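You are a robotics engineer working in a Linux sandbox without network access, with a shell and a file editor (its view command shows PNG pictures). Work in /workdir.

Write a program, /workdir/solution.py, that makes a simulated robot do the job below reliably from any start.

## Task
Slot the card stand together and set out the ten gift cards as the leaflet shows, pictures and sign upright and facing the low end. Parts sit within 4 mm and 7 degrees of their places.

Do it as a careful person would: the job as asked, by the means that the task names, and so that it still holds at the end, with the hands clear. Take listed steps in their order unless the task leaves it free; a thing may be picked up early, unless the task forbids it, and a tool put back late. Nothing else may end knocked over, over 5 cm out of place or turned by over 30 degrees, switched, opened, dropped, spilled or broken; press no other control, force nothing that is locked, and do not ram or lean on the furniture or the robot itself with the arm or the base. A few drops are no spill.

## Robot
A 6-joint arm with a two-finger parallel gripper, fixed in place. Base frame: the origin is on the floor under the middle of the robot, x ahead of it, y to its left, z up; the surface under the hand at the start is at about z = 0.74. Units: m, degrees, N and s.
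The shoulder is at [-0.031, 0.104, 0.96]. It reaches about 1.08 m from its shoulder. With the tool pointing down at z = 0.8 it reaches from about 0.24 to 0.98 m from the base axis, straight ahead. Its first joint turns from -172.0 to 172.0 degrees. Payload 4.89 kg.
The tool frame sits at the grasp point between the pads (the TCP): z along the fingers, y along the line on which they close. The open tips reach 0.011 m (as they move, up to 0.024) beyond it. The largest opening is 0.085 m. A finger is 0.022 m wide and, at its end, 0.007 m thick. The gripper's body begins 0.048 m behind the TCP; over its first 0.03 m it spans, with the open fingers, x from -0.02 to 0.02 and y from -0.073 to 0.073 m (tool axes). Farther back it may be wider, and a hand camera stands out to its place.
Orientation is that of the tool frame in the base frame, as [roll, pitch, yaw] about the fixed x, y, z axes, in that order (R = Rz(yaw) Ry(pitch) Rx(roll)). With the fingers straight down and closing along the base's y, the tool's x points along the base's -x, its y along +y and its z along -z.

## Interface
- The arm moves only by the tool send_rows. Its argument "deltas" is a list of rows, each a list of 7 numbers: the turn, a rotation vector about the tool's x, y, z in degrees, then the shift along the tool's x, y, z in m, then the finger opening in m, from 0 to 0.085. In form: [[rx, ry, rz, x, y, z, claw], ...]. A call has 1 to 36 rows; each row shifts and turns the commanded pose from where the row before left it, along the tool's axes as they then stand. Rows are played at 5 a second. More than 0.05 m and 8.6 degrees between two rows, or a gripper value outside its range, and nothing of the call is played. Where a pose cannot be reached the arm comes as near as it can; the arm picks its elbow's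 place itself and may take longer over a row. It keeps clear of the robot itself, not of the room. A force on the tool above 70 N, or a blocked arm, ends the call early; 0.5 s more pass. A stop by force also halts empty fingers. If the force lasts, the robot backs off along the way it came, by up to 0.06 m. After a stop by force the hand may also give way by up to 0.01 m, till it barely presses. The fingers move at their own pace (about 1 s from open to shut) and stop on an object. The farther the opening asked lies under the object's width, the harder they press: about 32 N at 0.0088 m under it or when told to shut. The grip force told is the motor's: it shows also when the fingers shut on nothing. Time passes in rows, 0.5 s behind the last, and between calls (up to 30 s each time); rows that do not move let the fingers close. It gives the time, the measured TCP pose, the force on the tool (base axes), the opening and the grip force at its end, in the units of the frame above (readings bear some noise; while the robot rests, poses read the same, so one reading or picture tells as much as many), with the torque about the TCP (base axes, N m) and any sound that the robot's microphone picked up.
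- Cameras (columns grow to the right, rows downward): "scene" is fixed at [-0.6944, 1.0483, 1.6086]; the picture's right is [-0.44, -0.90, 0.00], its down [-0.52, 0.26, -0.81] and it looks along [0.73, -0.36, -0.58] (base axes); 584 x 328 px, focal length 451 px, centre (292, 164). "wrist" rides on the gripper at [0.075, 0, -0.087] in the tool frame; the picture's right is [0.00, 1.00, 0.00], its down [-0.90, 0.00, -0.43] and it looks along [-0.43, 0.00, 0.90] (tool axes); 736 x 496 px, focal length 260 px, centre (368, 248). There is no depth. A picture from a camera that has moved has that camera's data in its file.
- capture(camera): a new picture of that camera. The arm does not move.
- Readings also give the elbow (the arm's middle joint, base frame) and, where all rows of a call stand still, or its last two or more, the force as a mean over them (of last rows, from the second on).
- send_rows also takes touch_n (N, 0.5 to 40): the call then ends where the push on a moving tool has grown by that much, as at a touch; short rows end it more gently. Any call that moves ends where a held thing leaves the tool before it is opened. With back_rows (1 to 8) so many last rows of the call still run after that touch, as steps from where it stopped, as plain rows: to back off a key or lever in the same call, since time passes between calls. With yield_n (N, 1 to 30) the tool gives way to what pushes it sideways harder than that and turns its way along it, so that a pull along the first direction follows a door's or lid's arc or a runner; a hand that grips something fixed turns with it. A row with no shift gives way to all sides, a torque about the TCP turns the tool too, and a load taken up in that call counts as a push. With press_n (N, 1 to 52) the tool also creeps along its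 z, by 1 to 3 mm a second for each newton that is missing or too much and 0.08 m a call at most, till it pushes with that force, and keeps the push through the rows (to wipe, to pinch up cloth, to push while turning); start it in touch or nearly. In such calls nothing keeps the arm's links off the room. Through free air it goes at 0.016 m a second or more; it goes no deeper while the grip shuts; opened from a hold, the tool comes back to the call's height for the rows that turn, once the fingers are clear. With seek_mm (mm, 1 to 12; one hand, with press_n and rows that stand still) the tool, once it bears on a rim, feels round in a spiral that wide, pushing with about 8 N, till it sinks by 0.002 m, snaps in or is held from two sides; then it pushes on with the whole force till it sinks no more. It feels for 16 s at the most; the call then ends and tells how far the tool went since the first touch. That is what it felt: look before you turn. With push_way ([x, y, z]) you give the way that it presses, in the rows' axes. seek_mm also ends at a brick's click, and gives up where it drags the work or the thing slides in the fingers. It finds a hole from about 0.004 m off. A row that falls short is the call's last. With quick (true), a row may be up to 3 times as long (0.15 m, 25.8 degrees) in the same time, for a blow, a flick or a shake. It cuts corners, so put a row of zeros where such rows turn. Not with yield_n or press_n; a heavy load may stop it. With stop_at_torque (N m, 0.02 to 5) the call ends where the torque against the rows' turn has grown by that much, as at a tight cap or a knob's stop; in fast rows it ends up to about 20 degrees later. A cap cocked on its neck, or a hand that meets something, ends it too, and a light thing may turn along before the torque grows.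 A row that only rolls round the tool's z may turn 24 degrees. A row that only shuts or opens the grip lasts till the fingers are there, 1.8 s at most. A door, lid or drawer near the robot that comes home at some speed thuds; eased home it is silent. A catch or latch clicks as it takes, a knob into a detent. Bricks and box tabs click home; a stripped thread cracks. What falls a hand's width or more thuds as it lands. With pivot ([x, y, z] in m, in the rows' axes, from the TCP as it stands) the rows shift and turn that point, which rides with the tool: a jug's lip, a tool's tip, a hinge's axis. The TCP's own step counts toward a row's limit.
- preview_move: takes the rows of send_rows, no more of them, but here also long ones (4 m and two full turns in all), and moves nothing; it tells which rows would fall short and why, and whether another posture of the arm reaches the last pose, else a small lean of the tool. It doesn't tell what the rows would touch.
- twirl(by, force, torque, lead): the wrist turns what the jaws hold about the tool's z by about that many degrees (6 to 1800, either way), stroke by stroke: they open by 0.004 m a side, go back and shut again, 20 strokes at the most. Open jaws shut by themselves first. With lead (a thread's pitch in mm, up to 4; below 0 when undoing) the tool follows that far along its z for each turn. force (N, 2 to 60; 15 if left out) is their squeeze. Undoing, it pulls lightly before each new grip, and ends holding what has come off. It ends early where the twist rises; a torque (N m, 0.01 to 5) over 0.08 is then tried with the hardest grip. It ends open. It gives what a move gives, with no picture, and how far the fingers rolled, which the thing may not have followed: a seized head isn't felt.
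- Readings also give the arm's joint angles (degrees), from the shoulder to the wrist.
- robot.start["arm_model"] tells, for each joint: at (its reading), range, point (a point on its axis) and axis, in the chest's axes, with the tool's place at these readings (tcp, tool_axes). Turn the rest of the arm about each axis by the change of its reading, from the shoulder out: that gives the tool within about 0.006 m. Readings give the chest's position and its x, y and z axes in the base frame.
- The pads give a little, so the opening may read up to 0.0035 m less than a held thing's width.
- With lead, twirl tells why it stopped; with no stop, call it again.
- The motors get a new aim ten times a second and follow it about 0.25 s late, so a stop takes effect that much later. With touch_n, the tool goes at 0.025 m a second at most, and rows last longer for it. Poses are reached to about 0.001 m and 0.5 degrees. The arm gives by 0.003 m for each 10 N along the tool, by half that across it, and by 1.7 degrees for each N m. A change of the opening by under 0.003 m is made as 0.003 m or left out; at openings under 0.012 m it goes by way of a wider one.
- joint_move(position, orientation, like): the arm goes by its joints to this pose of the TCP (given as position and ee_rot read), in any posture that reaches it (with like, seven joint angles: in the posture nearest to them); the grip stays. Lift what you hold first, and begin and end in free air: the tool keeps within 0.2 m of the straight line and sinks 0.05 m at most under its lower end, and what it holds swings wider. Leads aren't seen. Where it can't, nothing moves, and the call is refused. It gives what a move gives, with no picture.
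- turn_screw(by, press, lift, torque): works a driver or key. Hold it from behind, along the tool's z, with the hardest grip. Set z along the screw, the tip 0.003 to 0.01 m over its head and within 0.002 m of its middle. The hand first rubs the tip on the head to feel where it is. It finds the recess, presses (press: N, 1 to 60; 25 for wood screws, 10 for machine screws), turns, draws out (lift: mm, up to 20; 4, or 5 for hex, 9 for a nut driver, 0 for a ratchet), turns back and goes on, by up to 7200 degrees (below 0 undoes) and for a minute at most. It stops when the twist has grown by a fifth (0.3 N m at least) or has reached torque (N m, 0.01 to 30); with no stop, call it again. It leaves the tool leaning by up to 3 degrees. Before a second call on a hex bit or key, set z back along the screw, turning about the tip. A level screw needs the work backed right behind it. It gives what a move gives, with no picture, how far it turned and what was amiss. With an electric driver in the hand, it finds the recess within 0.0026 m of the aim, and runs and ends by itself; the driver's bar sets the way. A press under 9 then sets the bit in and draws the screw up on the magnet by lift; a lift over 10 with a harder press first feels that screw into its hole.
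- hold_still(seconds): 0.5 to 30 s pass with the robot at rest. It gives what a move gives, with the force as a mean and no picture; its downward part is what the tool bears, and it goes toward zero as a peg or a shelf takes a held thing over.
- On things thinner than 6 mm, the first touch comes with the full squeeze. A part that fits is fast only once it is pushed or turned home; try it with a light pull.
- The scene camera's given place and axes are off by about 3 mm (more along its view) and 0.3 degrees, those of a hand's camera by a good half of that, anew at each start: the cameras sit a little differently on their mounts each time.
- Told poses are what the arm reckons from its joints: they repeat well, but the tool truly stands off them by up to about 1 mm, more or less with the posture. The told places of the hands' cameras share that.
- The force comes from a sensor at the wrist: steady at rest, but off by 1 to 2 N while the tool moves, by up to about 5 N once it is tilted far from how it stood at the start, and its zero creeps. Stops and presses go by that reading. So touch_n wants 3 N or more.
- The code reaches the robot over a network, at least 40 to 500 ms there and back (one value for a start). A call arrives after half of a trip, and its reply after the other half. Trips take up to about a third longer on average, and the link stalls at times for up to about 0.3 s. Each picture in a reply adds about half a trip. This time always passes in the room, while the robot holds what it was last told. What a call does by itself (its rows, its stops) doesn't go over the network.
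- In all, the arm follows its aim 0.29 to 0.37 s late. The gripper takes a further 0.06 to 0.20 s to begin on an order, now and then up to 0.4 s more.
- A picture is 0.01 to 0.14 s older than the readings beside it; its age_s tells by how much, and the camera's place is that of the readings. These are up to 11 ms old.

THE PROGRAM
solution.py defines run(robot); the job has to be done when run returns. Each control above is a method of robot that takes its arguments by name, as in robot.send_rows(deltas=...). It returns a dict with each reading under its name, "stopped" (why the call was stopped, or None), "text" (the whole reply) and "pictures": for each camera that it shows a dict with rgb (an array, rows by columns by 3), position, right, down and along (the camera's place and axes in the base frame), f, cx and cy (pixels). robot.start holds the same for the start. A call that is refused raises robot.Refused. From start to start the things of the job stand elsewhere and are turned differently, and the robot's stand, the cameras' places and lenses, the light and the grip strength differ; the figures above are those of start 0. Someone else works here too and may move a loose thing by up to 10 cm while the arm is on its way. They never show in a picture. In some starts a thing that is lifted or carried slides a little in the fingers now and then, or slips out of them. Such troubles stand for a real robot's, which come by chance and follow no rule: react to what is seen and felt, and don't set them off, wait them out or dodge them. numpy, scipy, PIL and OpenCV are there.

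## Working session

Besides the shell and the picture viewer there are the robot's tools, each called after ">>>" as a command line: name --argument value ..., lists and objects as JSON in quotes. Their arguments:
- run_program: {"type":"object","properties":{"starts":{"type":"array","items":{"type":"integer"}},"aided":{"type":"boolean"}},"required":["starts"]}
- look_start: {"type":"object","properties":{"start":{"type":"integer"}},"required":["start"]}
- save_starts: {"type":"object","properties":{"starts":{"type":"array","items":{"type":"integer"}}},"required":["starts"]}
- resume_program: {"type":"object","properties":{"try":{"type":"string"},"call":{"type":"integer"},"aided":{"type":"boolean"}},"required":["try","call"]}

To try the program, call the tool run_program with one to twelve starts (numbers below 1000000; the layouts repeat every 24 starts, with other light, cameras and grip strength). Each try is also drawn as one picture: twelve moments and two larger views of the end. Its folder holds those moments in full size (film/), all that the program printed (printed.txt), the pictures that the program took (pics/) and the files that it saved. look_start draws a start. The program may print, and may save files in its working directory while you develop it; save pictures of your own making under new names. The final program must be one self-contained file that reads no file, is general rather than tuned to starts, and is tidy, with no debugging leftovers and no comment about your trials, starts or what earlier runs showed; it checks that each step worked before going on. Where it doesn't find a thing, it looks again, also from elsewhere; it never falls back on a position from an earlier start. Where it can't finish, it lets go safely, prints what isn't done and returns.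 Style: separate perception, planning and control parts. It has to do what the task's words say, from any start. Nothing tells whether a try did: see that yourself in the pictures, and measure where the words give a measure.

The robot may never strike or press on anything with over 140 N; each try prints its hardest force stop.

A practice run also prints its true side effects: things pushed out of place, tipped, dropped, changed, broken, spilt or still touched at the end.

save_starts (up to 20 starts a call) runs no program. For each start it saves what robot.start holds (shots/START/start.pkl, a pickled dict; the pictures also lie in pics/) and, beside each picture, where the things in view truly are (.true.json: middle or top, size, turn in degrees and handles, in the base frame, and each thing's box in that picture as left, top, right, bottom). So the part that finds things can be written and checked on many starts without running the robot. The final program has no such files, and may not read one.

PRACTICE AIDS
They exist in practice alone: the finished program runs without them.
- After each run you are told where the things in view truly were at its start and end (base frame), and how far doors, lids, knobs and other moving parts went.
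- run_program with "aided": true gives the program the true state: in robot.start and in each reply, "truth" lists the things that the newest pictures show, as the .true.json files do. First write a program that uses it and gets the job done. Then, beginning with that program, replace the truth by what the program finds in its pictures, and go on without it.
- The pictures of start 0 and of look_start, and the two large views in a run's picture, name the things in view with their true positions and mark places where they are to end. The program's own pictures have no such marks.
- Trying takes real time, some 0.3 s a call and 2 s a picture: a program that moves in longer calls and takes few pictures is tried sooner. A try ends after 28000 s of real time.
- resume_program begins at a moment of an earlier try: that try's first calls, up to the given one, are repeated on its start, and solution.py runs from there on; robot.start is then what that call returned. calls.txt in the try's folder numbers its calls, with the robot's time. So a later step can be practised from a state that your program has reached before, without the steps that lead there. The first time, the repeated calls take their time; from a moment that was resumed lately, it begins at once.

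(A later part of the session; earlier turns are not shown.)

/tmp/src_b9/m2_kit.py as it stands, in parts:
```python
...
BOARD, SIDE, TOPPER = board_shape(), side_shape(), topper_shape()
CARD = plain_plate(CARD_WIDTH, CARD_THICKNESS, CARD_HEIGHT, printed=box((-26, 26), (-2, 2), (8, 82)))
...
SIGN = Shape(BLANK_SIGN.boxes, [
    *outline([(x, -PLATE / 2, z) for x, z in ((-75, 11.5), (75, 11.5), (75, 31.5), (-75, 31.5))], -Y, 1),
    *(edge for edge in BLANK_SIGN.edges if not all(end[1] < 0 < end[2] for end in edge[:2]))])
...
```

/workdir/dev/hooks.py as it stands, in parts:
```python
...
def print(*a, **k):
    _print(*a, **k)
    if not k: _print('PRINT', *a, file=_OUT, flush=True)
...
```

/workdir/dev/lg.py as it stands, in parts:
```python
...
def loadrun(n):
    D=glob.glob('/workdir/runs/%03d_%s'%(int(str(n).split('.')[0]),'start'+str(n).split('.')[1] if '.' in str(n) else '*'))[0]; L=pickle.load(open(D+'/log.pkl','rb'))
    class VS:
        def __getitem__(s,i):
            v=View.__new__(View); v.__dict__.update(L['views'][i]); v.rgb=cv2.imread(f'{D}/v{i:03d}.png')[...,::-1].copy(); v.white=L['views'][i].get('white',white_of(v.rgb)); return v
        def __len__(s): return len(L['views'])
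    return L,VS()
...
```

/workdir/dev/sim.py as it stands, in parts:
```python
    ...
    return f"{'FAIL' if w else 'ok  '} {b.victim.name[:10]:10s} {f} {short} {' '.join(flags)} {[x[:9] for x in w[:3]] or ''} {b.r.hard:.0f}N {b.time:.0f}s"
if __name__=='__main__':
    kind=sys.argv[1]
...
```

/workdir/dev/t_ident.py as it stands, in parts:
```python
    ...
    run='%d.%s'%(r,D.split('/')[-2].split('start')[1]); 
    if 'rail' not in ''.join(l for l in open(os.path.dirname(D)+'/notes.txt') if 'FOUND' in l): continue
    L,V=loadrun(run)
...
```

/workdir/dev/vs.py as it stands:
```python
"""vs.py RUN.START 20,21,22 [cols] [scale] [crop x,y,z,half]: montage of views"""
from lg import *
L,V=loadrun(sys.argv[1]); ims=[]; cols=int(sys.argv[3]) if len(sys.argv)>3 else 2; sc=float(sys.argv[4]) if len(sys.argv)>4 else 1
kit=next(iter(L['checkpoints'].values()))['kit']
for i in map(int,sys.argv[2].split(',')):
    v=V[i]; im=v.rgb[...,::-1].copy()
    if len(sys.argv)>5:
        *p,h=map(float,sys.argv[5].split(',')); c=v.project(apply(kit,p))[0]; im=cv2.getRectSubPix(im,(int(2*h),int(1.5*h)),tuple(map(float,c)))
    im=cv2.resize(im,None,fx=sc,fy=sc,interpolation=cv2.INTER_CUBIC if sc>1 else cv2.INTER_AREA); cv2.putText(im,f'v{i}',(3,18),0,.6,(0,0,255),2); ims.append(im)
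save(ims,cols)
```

```bash
cd /workdir/dev; cat > t_slide.py <<'EOF'
from lg import *
import re
SH=dict(SIDE=SIDE,CARD=CARD,TOPPER=TOPPER,SIGN=SIGN)
def cases(run='024'):
    for D in sorted(glob.glob(f'/workdir/runs/{run}_start*')):
        r=D.split('/')[-1].replace('_start','.'); L,V=loadrun(r); seen=set()
        for i,s in enumerate(L.get('slides',[])):
            if s['true'] is None or s['true'].tobytes()+s['shape'].encode() in seen: continue
            seen.add(s['true'].tobytes()+s['shape'].encode())
            yield f'{r}#{i}',s,[V[k] for k in s['views']]
if __name__=='__main__':
    for D in sorted(glob.glob('/workdir/runs/024_start*')):
        last=None
        for l in open(D+'/notes.txt'):
            if l.startswith('=='): part=l.split(' move')[0][3:]
            if 'ASKEW' in l: last=l.split('ASKEW')[1].strip()
            if 'SLIDE' in l and last: print(D[-2:],part[:11].ljust(11),re.sub(' +',' ',last),re.sub(' +',' ',l.strip())); last=None
EOF
python3 t_slide.py | sort -k3,3 -s | cut -c1-190
```

```text
42 sign        [ -7.17 0. -11.93 0. 1.87 0. ] SLIDE#7 v105 [-5.75] [0.72] injected [-7.17 -0. -1.26 -0. 1.87 0. ]
43 sign        [ 3.64 0. -2.2 0. -1.61 0. ] SLIDE#14 v156 [ 14.75 -17.5 ] [0.67 0.53] injected [ 3.64 0. 2.97 -0. -1.61 0. ]
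44 sign        [ 4.88 0. -4.82 0. -0.21 0. ] SLIDE#12 v142 [18.5] [0.7] injected [ 4.88 -0. 0.69 -0. -0.21 0. ]
47 sign        [ 3.34 0. -12.73 0. 2.63 0. ] SLIDE#9 v117 [ 17.75 -15.5 ] [0.79 0.51] injected [ 3.34 -0. -2.73 -0. 2.63 0. ]
50 sign        [ 1.05 0. -10.49 0. 3.59 0. ] SLIDE#23 v216 [1.5] [0.76] injected [ 1.05 -0. -3.87 0. 3.59 0. ]
45 sign        [-0.4 0. -2.55 0. -1.52 0. ] SLIDE#18 v178 [5.5] [0.7] injected [-0.4 -0. 2.19 -0. -1.52 -0. ]
46 sign        [-3.47 0. -4.24 0. -2.09 0. ] SLIDE#7 v108 [6.] [0.61] injected [-3.47 0. 3.68 0. -2.09 -0. ]
40 right butte [ 7.79 0. -2.48 0. -5.94 0. ] SLIDE#8 v98 [6. 2.75] [0.84 0.51] injected [ 7.79 0. 4.4 -0. -5.94 -0. ]
42 right butte [-5.87 0. -1.03 0. 3.3 0. ] SLIDE#6 v98 [-5.] [0.83] injected [-5.87 0. -0.33 0. 3.3 0. ]
43 right butte [-6.53 0. -5.62 0. 4.79 0. ] SLIDE#13 v149 [-6.] [0.77] injected [-6.53 0. -0.27 -0. 4.79 0. ]
44 right butte [ 5.47 0. -2.5 0. -3.36 0. ] SLIDE#11 v135 [5.5] [0.84] injected [ 5.47 -0. -0.38 -0. -3.36 0. ]
45 right butte [ 4.65 0. -1.03 0. -2.84 0. ] SLIDE#17 v171 [6.] [0.79] injected [ 4.65 -0. -0.05 -0. -2.84 0. ]
46 right butte [-5.16 0. -1.6 0. 2.63 0. ] SLIDE#6 v101 [-4.5] [0.8] injected [-5.16 0. -0.25 -0. 2.63 -0. ]
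47 right butte [-9.23 0. -5.02 0. 5.92 0. ] SLIDE#8 v110 [-8.5] [0.86] injected [-9.23 0. 0.08 -0. 5.92 0. ]
48 right butte [ 5.51 0. -5.65 0. -2.52 0. ] SLIDE#25 v201 [5.25] [0.83] injected [ 5.51 0. -0.1 -0. -2.52 -0. ]
49 right butte [-6.26 0. -0.39 0. 4.89 0. ] SLIDE#7 v133 [-5.5] [0.79] injected [-6.26 0. -0.39 -0. 4.89 0. ]
50 right butte [-7.13 0. -0.02 0. 4.29 0. ] SLIDE#20 v194 [ 7.5 -5.75] [0.5 0.86] injected [-7.13 0. -0.41 0. 4.29 -0. ]
51 right butte [-6.34 0. -2.48 0. 4.26 0. ] SLIDE#13 v129 [-5.5] [0.82] injected [-6.34 0. -1.24 0. 4.26 0. ]
40 left butter [-6.63 0. -6.04 0. 3.44 0. ] SLIDE#6 v87 [ -1. -6.5 -10.75] [0.57 0.87 0.6 ] injected [-6.63 0. -0.5 -0. 3.44 -0. ]
42 left butter [-1.41 0. -5.36 0. 1.78 0. ] SLIDE#5 v91 [-1.25 -5. -7.25] [0.89 0.5 0.5 ] injected [-1.41 -0. -1.27 0. 1.78 0. ]
44 left butter [-4.36 0. -1.77 0. 3.9 0. ] SLIDE#10 v128 [-0.25 -4.5 ] [0.53 0.83] injected [-4.36 0. -0.7 -0. 3.9 -0. ]
45 left butter [ 6.3 0. -4.38 0. -3.89 0. ] SLIDE#16 v164 [ 6.25 0.5 -7.5 ] [0.88 0.55 0.51] injected [ 6.3 0. -0.01 0. -3.89 -0. ]
46 left butter [-5.6 0. -0.43 0. 3.03 0. ] SLIDE#5 v94 [-5.75] [0.85] injected [-5.6 -0. -0.12 -0. 3.03 -0. ]
47 left butter [-2.58 0. -1.42 0. 3. 0. ] SLIDE#7 v103 [-1.75 -6. -8.25] [0.89 0.54 0.56] injected [-2.58 0. 2.65 0. 3. -0. ]
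48 left butter [ 6.23 0. -6.13 0. -5.71 0. ] SLIDE#24 v194 [ 5.75 1.5 -0.5 -8.75] [0.9 0.54 0.56 0.52] injected [ 6.23 -0. -0.18 -0. -5.71 -0. ]
49 left butter [-6.56 0. -2.08 0. 3.55 0. ] SLIDE#6 v118 [ 8. -6.] [0.5 0.83] injected [-6.56 -0. -0.24 -0. 3.55 0. ]
51 left butter [ 0.51 0. -9.73 0. -0.76 0. ] SLIDE#12 v122 [0.75] [0.79] injected [ 0.51 0. -1.43 0. -0.76 -0. ]
40 white card  [ 4.41 0. -7.05 0. -0.44 0. ] SLIDE#4 v55 [4.5] [0.8] injected [ 4.41 -0. -0.18 0. -0.44 0. ]
40 pink card   [-4.2 0. -4.85 0. -0.21 0. ] SLIDE#5 v74 [-4.] [0.72] injected [-4.2 0. -0.05 -0. -0.21 -0. ]
41 black card  [-8.32 0. -9.34 0. 2.43 0. ] SLIDE#18 v127 [ 7.5 -9.75] [0.5 0.81] injected [-8.32 0. -0.04 0. 2.43 -0. ]
41 white card  [-14.05 0. -7.91 0. 5.73 0. ] SLIDE#20 v138 [ 4.75 -13.75] [0.51 0.8 ] injected [-14.05 0. 2.63 -0. 5.73 0. ]
41 orange card [-5.1 0. -5.46 0. 0.15 0. ] SLIDE#38 v238 [ 4.75 -5. ] [0.54 0.78] injected [-5.1 0. 0.8 -0. 0.15 0. ]
42 purple card [14.45 0. -6.34 0. -5.53 0. ] SLIDE#4 v63 [13.5] [0.71] injected [14.45 -0. 3.59 0. -5.53 0. ]
43 blue card   [ 9.31 0. -8.46 0. -2.86 0. ] SLIDE#5 v62 [8.75] [0.8] injected [ 9.31 -0. 1.69 0. -2.86 0. ]
43 purple card [-8.6 0. -7.92 0. 5.95 0. ] SLIDE#6 v69 [ 6.5 -8.5] [0.51 0.86] injected [-8.6 0. 4.4 -0. 5.95 -0. ]
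43 teal card   [10.18 0. -5.88 0. -5.98 0. ] SLIDE#12 v106 [9.25] [0.81] injected [10.18 -0. 6.35 -0. -5.98 0. ]
44 white card  [ 2.58 0. -3.47 0. 1.85 0. ] SLIDE#7 v88 [3.75] [0.77] injected [ 2.58 0. 0.16 -0. 1.85 0. ]
44 blue card   [ 6.7 0. -6.17 0. -5.45 0. ] SLIDE#8 v95 [6.5] [0.82] injected [ 6.7 0. 2.19 0. -5.45 0. ]
44 green card  [ 6.22 0. -3.56 0. -5.64 0. ] SLIDE#9 v116 [6.] [0.81] injected [ 6.22 -0. 2.59 0. -5.64 -0. ]
45 teal card   [-10.29 0. -3.97 0. 3.95 0. ] SLIDE#13 v115 [ 14. 5. -10.75] [0.78 0.51 0.78] injected [-10.29 -0. 3.65 -0. 3.95 0. ]
46 blue card   [-8.84 0. -7.77 0. 4.73 0. ] SLIDE#4 v69 [-8.] [0.8] injected [-8.84 0. 3.3 0. 4.73 -0. ]
47 blue card   [ 1.24 0. -2.18 0. -2.46 0. ] SLIDE#4 v62 [6.25 1.75] [0.51 0.8 ] injected [ 1.24 0. 1.73 -0. -2.46 0. ]
47 orange card [-3.65 0. -5.91 0. 1.66 0. ] SLIDE#5 v72 [ 4.5 -3.25] [0.5 0.86] injected [-3.65 -0. 2.09 0. 1.66 -0. ]
48 red card    [-0.51 0. -6.19 0. 2.23 0. ] SLIDE#8 v72 [ 5.25 -1. ] [0.52 0.82] injected [-0.51 -0. 0.58 0. 2.23 -0. ]
48 teal card   [ 1.39 0. -5.98 0. -3.59 0. ] SLIDE#14 v122 [11.5 0.25] [0.87 0.85] injected [ 1.39 -0. 2.87 0. -3.59 0. ]
48 green card  [-1.91 0. -5.1 0. 2.49 0. ] SLIDE#15 v132 [ 8.75 -2.5 ] [0.5 0.79] injected [-1.91 0. 1.03 -0. 2.49 0. ]
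48 yellow card [10.56 0. -2.12 0. -3.41 0. ] SLIDE#21 v169 [19. 15.75 7. ] [0.62 0.57 0.88] injected [10.56 0. 5.96 0. -3.41 0. ]
49 green card  [-4.28 0. -0.55 0. 1.43 0. ] SLIDE#5 v106 [-3.75] [0.67] injected [-4.28 -0. 0.25 0. 1.43 0. ]
50 black card  [-6.29 0. -7.22 0. 1.49 0. ] SLIDE#8 v80 [ 9. 6.75 4. -5.75] [0.57 0.52 0.51 0.91] injected [-6.29 -0. -0.12 -0. 1.49 -0. ]
51 red card    [-5.64 0. -5.91 0. 4.14 0. ] SLIDE#5 v53 [-5.75] [0.76] injected [-5.64 0. 0.86 0. 4.14 0. ]
51 black card  [-8.38 0. -8.81 0. 5.3 0. ] SLIDE#6 v60 [-9.] [0.85] injected [-8.38 0. 1.83 -0. 5.3 -0. ]
51 white card  [ 3.16 0. -7.99 0. -1.27 0. ] SLIDE#7 v67 [3.5] [0.69] injected [ 3.16 -0. 0.59 -0. -1.27 0. ]
51 blue card   [ 1.49 0. -9.38 0. 0.13 0. ] SLIDE#8 v74 [1.5] [0.78] injected [ 1.49 -0. 0.22 0. 0.13 0. ]
51 teal card   [-11.61 0. 0.08 0. 5.25 0. ] SLIDE#9 v89 [ 14.5 -11.5] [0.8 0.78] injected [-11.61 0. 3.71 0. 5.25 0. ]
40 left side   [-0.32 0. -0.94 0. 4.62 0. ] SLIDE#0 v11 [-16.25 -13. 1. 11.75] [0.63 0.57 0.87 0.9 ] injected [-0.32 -0. 1.74 -0. 4.62 0. ]
41 left side   [-1.64 0. -3.65 0. 0.35 0. ] SLIDE#0 v11 [-19.25 -7. -4. 7. 9.75] [0.69 0.59 0.84 0.84 0.55] injected [-1.64 0. 1.66 -0. 0.35 0. ]
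41 right side  [ 2.85 0. -5.25 0. -4.03 0. ] SLIDE#4 v37 [ 0.25 11.75] [0.87 0.7 ] injected [ 2.85 0. -1.41 -0. -4.03 0. ]
42 right side  [ 5.94 0. -8.23 0. 0.04 0. ] SLIDE#0 v16 [-16.25 5.75 15.75] [0.7 0.91 0.81] injected [ 5.94 0. -0.35 -0. 0.04 -0. ]
43 left side   [ 5.39 0. -9.59 0. -3.66 0. ] SLIDE#0 v11 [-19.25 -7.75 -2.25 3. 13.75 16.5 18.75] [0.72 0.57 0.5 0.9 0.86 0.56 0.59] injected [ 5.39 0. -1.18 0. -3.66 0. ]
43 right side  [ 5.62 0. -3.26 0. -4.11 0. ] SLIDE#4 v37 [ 2.25 14.25 18. ] [0.91 0.79 0.57] injected [ 5.62 -0. -1.33 -0. -4.11 -0. ]
44 left side   [ 1.48 0. -1.63 0. 2.62 0. ] SLIDE#0 v11 [-17.25 2.25 12.75] [0.66 0.85 0.83] injected [ 1.48 0. 1.89 -0. 2.62 -0. ]
44 right side  [ 3.77 0. -2.59 0. -5.78 0. ] SLIDE#6 v66 [-0.75 11.5 ] [0.91 0.7 ] injected [ 3.77 0. -1.1 -0. -5.78 -0. ]
45 left side   [ 2.14 0. -2.57 0. 4.36 0. ] SLIDE#0 v11 [-16.75 -3.5 2.75 13.5 16.75 19. ] [0.69 0.51 0.86 0.87 0.51 0.52] injected [ 2.14 0. 3.34 0. 4.36 -0. ]
45 right side  [ 0.41 0. -3.56 0. 5.08 0. ] SLIDE#4 v37 [-14.75 2. 12.25] [0.67 0.88 0.83] injected [ 0.41 -0. 2.18 0. 5.08 0. ]
46 right side  [ 0.9 0. -1.11 0. 1.21 0. ] SLIDE#0 v14 [-18.75 -16. 0.75 11. ] [0.66 0.64 0.87 0.77] injected [ 0.9 0. 1.38 -0. 1.21 -0. ]
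47 right side  [ 1.78 0. -6.31 0. 0.37 0. ] SLIDE#0 v14 [-18. -2.25 1. 11.25 14.5 ] [0.74 0.52 0.88 0.82 0.51] injected [ 1.78 0. 2.03 -0. 0.37 0. ]
48 left side   [-0.32 0. -2.16 0. 5.07 0. ] SLIDE#0 v11 [-16.75 0.25 11. 14.5 ] [0.7 0.86 0.87 0.54] injected [-0.32 -0. 3.66 -0. 5.07 0. ]
48 right side  [-0.2 0. -6.36 0. 5.06 0. ] SLIDE#4 v37 [-17. 1.75 12.25] [0.67 0.89 0.78] injected [-0.2 0. 4.24 0. 5.06 -0. ]
49 right side  [-6.33 0. -4.63 0. 2.11 0. ] SLIDE#0 v14 [-18.75 -7.75 3. 6. ] [0.73 0.9 0.78 0.55] injected [-6.33 -0. 2.53 -0. 2.11 -0. ]
50 left side   [-7.27 0. -2.13 0. 3.38 0. ] SLIDE#0 v11 [-19.25 -6.75 4.25 7. ] [0.74 0.89 0.88 0.6 ] injected [-7.27 0. 2.85 -0. 3.38 0. ]
50 right side  [-2.41 0. -3.46 0. 5.06 0. ] SLIDE#4 v37 [-16. -2.25 8.5 ] [0.72 0.92 0.86] injected [-2.41 -0. 3.44 0. 5.06 -0. ]
51 left side   [ 2.4 0. -3.64 0. -0.95 0. ] SLIDE#0 v11 [-19. -6.25 1.25 11.25] [0.67 0.53 0.88 0.82] injected [ 2.4 -0. 0.02 0. -0.95 -0. ]
51 right side  [ -3.8 0. -10.36 0. -2.09 0. ] SLIDE#4 v37 [-5.5 6. ] [0.89 0.76] injected [-3.8 0. -1.59 0. -2.09 -0. ]
```

```bash
cd /workdir; awk '/== red card/{f=1} /== black card/{f=0} f' runs/024_start49/notes.txt | grep -v "fit#" | cut -c1-170; echo; tail -22 runs/024_start49/notes.txt | grep -v "fit#" | cut -c1-150; echo ======; awk '/== right butterfly/{f=1} /== socket rail search/{f=0} f' runs/024_start40/notes.txt | grep -v "fit#" | cut -c1-150 | head -90
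```

```text
== red card move call 358
   recognise red card v 80 edges 0.85 0.77 evidence 1.02
      truth-belief [0.52 0.69 0.04] yaw -0.2 tilt 6 believed 5.7
   grasp [  0.     0.    91.02 180.     0.     0.  ] 30.0 way [-0.  0. 18.] 1 False
   gripped 2.1 [ 1.1  1.4 -1.4]
   lifted 2.1
      truth-belief [1.2 0.4 0.8] yaw 0.0 tilt 2 believed 1.6
   feel 368 [ 0.  0. -8.] -> [ 0.07  0.89 -0.42] F [ 0.35  0.78 -0.7 ]
   recognise red card v 82 edges 0.82 0.72 evidence 0.98
      truth-belief [0.67 0.72 0.46] yaw 0.1 tilt 2 believed 1.5
released red card [ 0.66  0.1  -0.23 -1.5   0.03 -0.01] True

   recognise sign v 140 edges 0.99 0.96 evidence 0.74
      truth-belief [0.85 0.55 0.31] yaw -0.0 tilt 0 believed 0.1
released sign [ 0.14  0.21  0.08 -0.09  0.02  0.03] True
      audit [405. 660. 826.] edges 0.89 evidence 0.20 [ 0.23 -0.05  0.14 -0.14 -0.1   0.1 ]
      audit [372. 626. 785.] edges 0.99 evidence 0.36 [ 0.31 -0.16 -0.14  0.75  0.19  0.  ]
      audit [391. 742. 911.] edges 0.48 evidence 0.89 [ 0.84  0.16 -0.12 -0.73  0.55 -0.02]
      audit [440. 695. 911.] edges 0.60 evidence 0.64 [ 0.05 -2.02  0.67 -0.09  0.3  -0.09]
      audit [489. 646. 911.] edges 0.91 evidence 0.32 [ 0.36  0.03 -0.27 -0.34 -0.42 -0.41]
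      audit [334. 735. 868.] edges 0.54 evidence 0.58 [ 0.12 -1.46 -1.15 -2.16  0.06  0.35]
      audit [382. 685. 868.] edges 0.89 evidence 1.02 [ 0.52 -0.12  0.93 -1.42 -0.31  0.26]
      audit [431. 638. 868.] edges 0.93 evidence 0.77 [ 0.45 -0.16  1.08 -0.02 -0.16 -0.24]
      audit [480. 588. 868.] edges 0.78 evidence 0.64 [ 0.26  0.18  0.51 -0.85 -0.22 -0.44]
      audit [325. 677. 826.] edges 0.87 evidence 0.87 [ 0.07 -0.52  0.93 -0.24  0.04 -0.4 ]
      audit [374. 628. 827.] edges 0.80 evidence 1.18 [-0.36 -0.29 -0.76 -0.39  0.05 -0.04]
      audit [422. 580. 827.] edges 0.83 evidence 0.90 [ 0.13  0.19  0.38 -0.1  -0.21 -0.33]
      audit [348. 782. 919.] edges 0.75 evidence 0.13 [ 0.29 -0.23 -0.4  -0.31 -0.3   0.07]
      audit [531. 599. 919.] edges 0.81 evidence 0.06 [-0.21  0.08 -1.08 -0.48  0.03 -0.24]
      audit [346. 600. 775.] edges 0.88 evidence 0.68 [ 0.73  0.54  0.5   1.17 -0.27 -0.21]
PRINT the stand is built and filled
PRINT calls 632 views 144 real 3274
======
== right butterfly move call 426
   recognise right butterfly v 96 edges 0.81 0.77 evidence 0.35
   grasp [  0.     0.    89.15 180.     0.     0.  ] 30.0 way [-0.  0. 18.] 1 False
   gripped 5.8999999999999995 [0.9 0.3 0.9]
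   lifted 5.8999999999999995
   ASKEW [ 7.79  0.   -2.48  0.   -5.94  0.  ]
   feel 436 [ 0.  0. -8.] -> [ 0.39  0.44 17.69] F [ 0.28 -0.42  0.  ]
   feel 438 [ 0.  -7.5  1. ] -> [-0.11 -6.99 19.89] F [-0.14  0.14  1.2 ]
   SLIDE#8 v98 [6.   2.75] [0.84 0.51] injected [ 7.79  0.    4.4  -0.   -5.94 -0.  ]
   feel 448 [ 0.  0. -8.] -> [ 0.05  0.22 11.42] F [-0.14  0.42  0.7 ]
   feel 449 [-1.2  0.  -8. ] -> [-1.23  0.64 11.12] F [-0.07  0.92  1.  ]
   feel 450 [ 1.2  0.  -8. ] -> [0.73 0.74 9.12] F [ 0.28  1.41 -0.1 ]
   feel 451 [-2.4  0.  -8. ] -> [-3.16  0.57 11.22] F [0.71 0.71 1.4 ]
   feel 452 [ 0. -1. -8.] -> [-0.12 -0.79 11.62] F [0.07 0.49 1.7 ]
   feel 453 [ 0.  1. -8.] -> [0.4  1.4  5.12] F [0.64 0.64 0.8 ]
   feel 454 [ 2.4  0.  -8. ] -> [ 2.36  0.57 11.12] F [0.07 0.78 1.4 ]
   feel 455 [-1.2 -1.  -8. ] -> [-0.96 -0.49 11.62] F [0.64 0.35 1.4 ]
   feel 456 [-1.2  1.  -8. ] -> [-1.53  1.47 11.22] F [ 0.71 -0.    2.2 ]
   feel 457 [ 1.2 -1.  -8. ] -> [ 1.09 -0.3  11.42] F [ 1.13 -0.    1.4 ]
   feel 459 [ 0.  -7.5  1. ] -> [-0.26 -7.3  13.02] F [0.5  0.35 1.8 ]
   SLIDE#9 v102 [0.5] [0.77] injected [ 2.12  0.    4.05 -0.   -1.49 -0.  ]
   feel 469 [ 1.2  1.  -8. ] -> [ 0.74  0.67 11.3 ] F [0.28 0.57 1.7 ]
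   feel 470 [-2.4 -1.  -8. ] -> [-2.16 -0.81 11.8 ] F [-0.14  0.71  1.6 ]
   feel 471 [-2.4  1.  -8. ] -> [-2.15  0.89 11.3 ] F [0.92 0.92 1.6 ]
   feel 472 [ 2.4 -1.  -8. ] -> [ 2.3  -0.88 12.6 ] F [0.14 0.14 3.  ]
   feel 473 [ 2.4  1.  -8. ] -> [ 2.51  0.89 11.9 ] F [0.57 0.42 0.3 ]
   feel 474 [-3.6  0.  -8. ] -> [-4.06 -0.17 12.4 ] F [0.57 0.28 1.6 ]
   feel 475 [ 3.6  0.  -8. ] -> [ 3.29 -0.03 12.2 ] F [0.   0.71 1.9 ]
   feel 476 [-3.6 -1.  -8. ] -> [-3.73 -1.51 12.4 ] F [0.21 0.49 1.4 ]
   feel 477 [-3.6  1.  -8. ] -> [-4.21  0.96 11.9 ] F [0.5  0.78 1.  ]
   feel 478 [ 3.6 -1.  -8. ] -> [ 3.71 -1.02 12.4 ] F [0.14 0.14 1.4 ]
   feel 480 [ 0.  -7.5  1. ] -> [-0.25 -7.95 13.4 ] F [0.42 0.42 1.  ]
   SLIDE#10 v106 [ 0.   -3.75] [0.71 0.52] injected [ 1.64  0.    4.44 -0.   -1.12  0.  ]
   feel 490 [ 3.6  1.  -8. ] -> [ 3.36  1.44 11.4 ] F [0.07 0.21 1.6 ]
   feel 491 [-4.8  0.  -8. ] -> [-4.7  0.9 11.7] F [0.14 0.85 1.5 ]
   feel 492 [ 0. -2. -8.] -> [-0.18 -1.1  12.2 ] F [0.   0.42 0.7 ]
   feel 493 [ 0.  2. -8.] -> [-0.01  3.14  4.5 ] F [1.13 1.27 1.  ]
   feel 494 [ 4.8  0.  -8. ] -> [ 4.63  1.16 11.5 ] F [ 0.21 -0.35  0.7 ]
   feel 495 [-1.2 -2.  -8. ] -> [-1.17 -0.96 12.  ] F [0.   1.27 1.7 ]
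   feel 496 [-1.2  2.  -8. ] -> [-1.59  2.72 11.1 ] F [0.78 0.49 1.6 ]
   feel 497 [ 1.2 -2.  -8. ] -> [ 0.67 -1.1  12.2 ] F [0.07 0.35 1.  ]
   feel 498 [ 1.2  2.  -8. ] -> [1.38 3.   4.6 ] F [0.78 0.64 0.8 ]
PRINT right butterfly: it does not go in
   lowered True -4.2210687350662965
== right butterfly search call 505
   FOUND#1 right butterfly v 110 call 513 mid [256. -61.  41.] normal slant 90 edges 0.93 evidence 0.95 TRUE []
      audit [386. 568. 802.] edges 0.87 evidence 0.65 [-0.28 -0.08  0.33 -0.02  0.11 -0.19]
      audit [267. 590. 785.] edges 0.96 evidence 0.29 [-0.36 -0.13  0.36  0.19  0.31 -0.03]
      audit [375. 553. 867.] edges 0.77 evidence 0.71 [-0.07 -0.42  1.13 -0.06  0.01  0.08]
      audit [267. 590. 826.] edges 0.88 evidence 1.01 [-0.84  0.22  0.03  0.35  0.11  0.08]
      audit [318. 542. 826.] edges 0.95 evidence 0.92 [-0.3  -0.21  0.07 -0.29 -0.17  0.  ]
      audit [469. 270. 775.] edges 0.98 evidence 0.39 [-0.77 -0.12  0.74 -0.1  -0.01  0.01]
== right butterfly move call 513
   grasp [  0.     0.    89.15 180.     0.     0.  ] 30.0 way [-0.01 -0.07 18.  ] 1 False
   gripped 5.8999999999999995 [0.7 0.4 1.6]
   lifted 5.8999999999999995
   feel 519 [ 0.  0. -8.] -> [-0.55  0.75  0.55] F [ 0.28 -0.    1.3 ]
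   recognise right butterfly v 114 edges 0.87 0.84 evidence 0.76
released right butterfly [ 0.01 -0.09  0.15 -0.28 -0.9  -0.19] True
== left butterfly move call 523
   recognise left butterfly v 115 edges 0.33 0.30 evidence -0.22
PRINT left butterfly: it is not where it should be
== left butterfly search call 527
   FOUND#2 left butterfly v 116 call 535 mid [-130.   73.  152.] normal slant 69 edges 0.86 evidence 0.30 TRUE []
   FOUND#3 left butterfly v 120 call 543 mid [-130.   73.  151.] normal slant 111 edges 0.86 evidence 0.34 TRUE []
      audit [244. 709. 802.] edges 0.86 evidence 0.48 [ 0.27  0.12  0.26 -0.04  0.22 -0.15]
      audit [331. 658. 870.] edges 0.32 evidence 0.07 [ 0.48  0.67 -0.61 -0.24 -0.76  0.01]
PRINT socket rail: it is no longer where it was
      audit [300. 624. 826.] edges 0.80 evidence 0.14 [ 0.29  0.57 -0.19  0.31  0.07  0.25]
      audit [267. 590. 785.] edges 0.91 evidence 0.24 [-0.42  0.29 -0.12 -0.67  0.16 -0.1 ]
      audit [285. 707. 911.] edges 0.57 evidence 0.42 [-0.69  1.11 -0.99  0.22  0.21 -0.06]
      audit [335. 658. 911.] edges 0.54 evidence 0.09 [ 0.42  1.21 -0.72 -0.15  0.88 -0.4 ]
      audit [384. 609. 911.] edges 0.58 evidence -0.08 [-0.7  -1.15 -0.66 -1.37  0.2  -0.03]
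      audit [228. 698. 868.] edges 0.92 evidence 0.94 [-0.47  0.54  0.4   0.02  0.14  0.11]
      audit [277. 648. 868.] edges 0.61 evidence 0.68 [ 0.35 -0.11 -0.15 -0.81  0.16 -0.37]
      audit [327. 602. 867.] edges 0.90 evidence 0.31 [ 0.3   0.16  0.85  0.26 -0.24 -0.43]
      audit [375. 553. 867.] edges 0.71 evidence 0.47 [-0.02 -0.34  0.84 -0.27  0.07 -0.3 ]
      audit [220. 640. 826.] edges 0.81 evidence 1.14 [-0.09  0.09 -0.33 -0.24 -0.26 -0.2 ]
      audit [267. 590. 826.] edges 0.91 evidence 0.80 [-0.72 -0.3  -0.46 -0.2   0.03 -0.07]
      audit [318. 542. 826.] edges 0.88 evidence 0.89 [-0.25 -0.1   0.02 -0.41 -0.16 -0.21]
      audit [561. 365. 810.] edges 0.94 evidence -0.36 [-0.09  0.75 -0.01  0.33 -0.    0.04]
```

```bash
cd /workdir/dev; python3 vs.py 24.49 141,142,143 3 0.85; cd ..; awk '/== left butterfly/{f=1} /== right butterfly/{f=0} f' runs/024_start49/notes.txt | grep -v "fit#\|audit" | cut -c1-150 | head -40;  awk '/== left butterfly/{f=1} /== right butterfly/{f=0} f' runs/024_start40/notes.txt | grep -v "fit#\|audit" | cut -c1-150 | head -36
```

```text
== left butterfly move call 524
   recognise left butterfly v 116 edges 0.83 0.80 evidence 0.72
   grasp [  0.     0.    89.15 180.     0.     0.  ] 30.0 way [-0.  0. 18.] 1 False
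   gripped 6.1000000000000005 [ 1.6  2.1 -1.2]
   lifted 6.1000000000000005
   ASKEW [-6.56  0.   -2.08  0.    3.55  0.  ]
   feel 534 [ 0.  0. -8.] -> [ 0.08  0.48 14.84] F [ 0.07  1.49 -0.2 ]
   feel 536 [ 0.  -7.5  1. ] -> [ 0.17 -7.09 14.84] F [-0.07  1.63 -0.4 ]
   SLIDE#6 v118 [ 8. -6.] [0.5  0.83] injected [-6.56 -0.   -0.24 -0.    3.55  0.  ]
   feel 546 [ 0.  0. -8.] -> [ 0.16  0.82 -1.29] F [-0.36  1.63  1.4 ]
   recognise left butterfly v 122 edges 0.24 0.21 evidence -0.85
PRINT left butterfly: it is not where it should be
== left butterfly search call 552
   FOUND#8 left butterfly v 123 call 560 mid [-137.   32.   36.] normal slant 93 edges 0.59 evidence 0.27 TRUE []
== left butterfly move call 560
   grasp [-21.9  -0.   51.1   0.  135.    0. ] 31.8 way [-7.03  8.33 34.31] 1 False
   gripped 8.0 [ 1.   1.2 -1.1]
   lifted 8.0
   feel 566 [ 0.  0. -8.] -> [-0.44  0.36 -0.5 ] F [-0.99  2.12 -0.5 ]
   recognise left butterfly v 127 edges 0.86 0.81 evidence 0.70
released left butterfly [-0.3  -0.41  0.16 -0.12  0.04  0.94] True
== left butterfly move call 570
   recognise left butterfly v 128 edges 0.84 0.80 evidence 0.71
   grasp [  0.     0.    89.15 180.     0.     0.  ] 30.0 way [ 0.01 -0.01 18.  ] 1 False
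   gripped 6.1000000000000005 [ 1.3  1.7 -0.7]
   lifted 6.1000000000000005
   feel 580 [ 0.  0. -8.] -> [0.22 0.16 0.12] F [ 0.28  1.41 -0.3 ]
   recognise left butterfly v 130 edges 0.91 0.90 evidence 0.34
released left butterfly [-0.07 -0.46  0.18  0.13  0.28  0.59] True
== left butterfly move call 379
   recognise left butterfly v 85 edges 0.84 0.79 evidence 0.73
   grasp [  0.     0.    89.15 180.     0.     0.  ] 30.0 way [-0.  0. 18.] 1 False
   gripped 5.8999999999999995 [ 0.2 -0.1  1. ]
   lifted 5.8999999999999995
   ASKEW [-6.63  0.   -6.04  0.    3.44  0.  ]
      ASTRAY [ 0.68 -0.53 -1.28 -0.1  -0.2  -0.05]
   feel 389 [ 0.  0. -8.] -> [-0.04  0.6  18.55] F [-0.28  0.    2.4 ]
   feel 391 [ 0.  -7.5  1. ] -> [-0.33 -7.47 18.55] F [0.35 0.49 1.  ]
   SLIDE#6 v87 [ -1.    -6.5  -10.75] [0.57 0.87 0.6 ] injected [-6.63  0.   -0.5  -0.    3.44 -0.  ]
   feel 401 [ 0.  0. -8.] -> [-1.06  0.07 11.78] F [0.14 0.42 4.5 ]
   feel 402 [-1.2  0.  -8. ] -> [-2.61  0.22  4.98] F [-0.49  0.35  3.9 ]
   feel 403 [ 1.2  0.  -8. ] -> [ 0.65 -0.49 12.08] F [-0.14  0.28  1.3 ]
   feel 404 [-2.4  0.  -8. ] -> [-3.97  0.01  6.67] F [0.42 0.14 4.  ]
   feel 405 [ 0. -1. -8.] -> [-1.06 -1.05  7.88] F [0.07 0.35 3.6 ]
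   feel 406 [ 0.  1. -8.] -> [-0.69  1.   13.28] F [-0.35 -0.07  2.4 ]
   feel 407 [ 2.4  0.  -8. ] -> [1.55 0.31 7.37] F [0.5  0.49 3.7 ]
   feel 408 [-1.2 -1.  -8. ] -> [-1.69 -1.11 12.18] F [0.42 0.99 2.5 ]
   feel 409 [-1.2  1.  -8. ] -> [-2.06  0.81  6.37] F [ 0.64 -0.35  3.3 ]
   feel 410 [ 1.2 -1.  -8. ] -> [ 0.71 -0.68 12.18] F [0.14 0.42 1.3 ]
   feel 412 [ 0.  -7.5  1. ] -> [-0.64 -7.55 12.28] F [-0.35  0.35  2.  ]
   SLIDE#7 v91 [-5.25 -9.25] [0.88 0.59] injected [-5.63 -0.   -1.27 -0.    2.64  0.  ]
   feel 422 [ 1.2  1.  -8. ] -> [ 0.55  0.8  -0.01] F [0.   0.71 1.6 ]
   recognise left butterfly v 95 edges 0.95 0.94 evidence 0.28
released left butterfly [ 0.64  0.33  0.17  0.06 -6.45  0.14] True
== left butterfly move call 523
   recognise left butterfly v 115 edges 0.33 0.30 evidence -0.22
PRINT left butterfly: it is not where it should be
== left butterfly search call 527
   FOUND#2 left butterfly v 116 call 535 mid [-130.   73.  152.] normal slant 69 edges 0.86 evidence 0.30 TRUE []
   FOUND#3 left butterfly v 120 call 543 mid [-130.   73.  151.] normal slant 111 edges 0.86 evidence 0.34 TRUE []
PRINT socket rail: it is no longer where it was
== socket rail search call 543
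   FOUND#4 socket rail v 124 call 551 mid [ -2.  56. 105.] normal slant 106 edges 0.76 evidence 0.01 TRUE [([0.0, 56.0, 105.0], 16)]
      identify [[0.23, 0.08], [0.4, 0.46], [0.23, 0.08], [0.18, 0.08]]
      wrong [28.]
```

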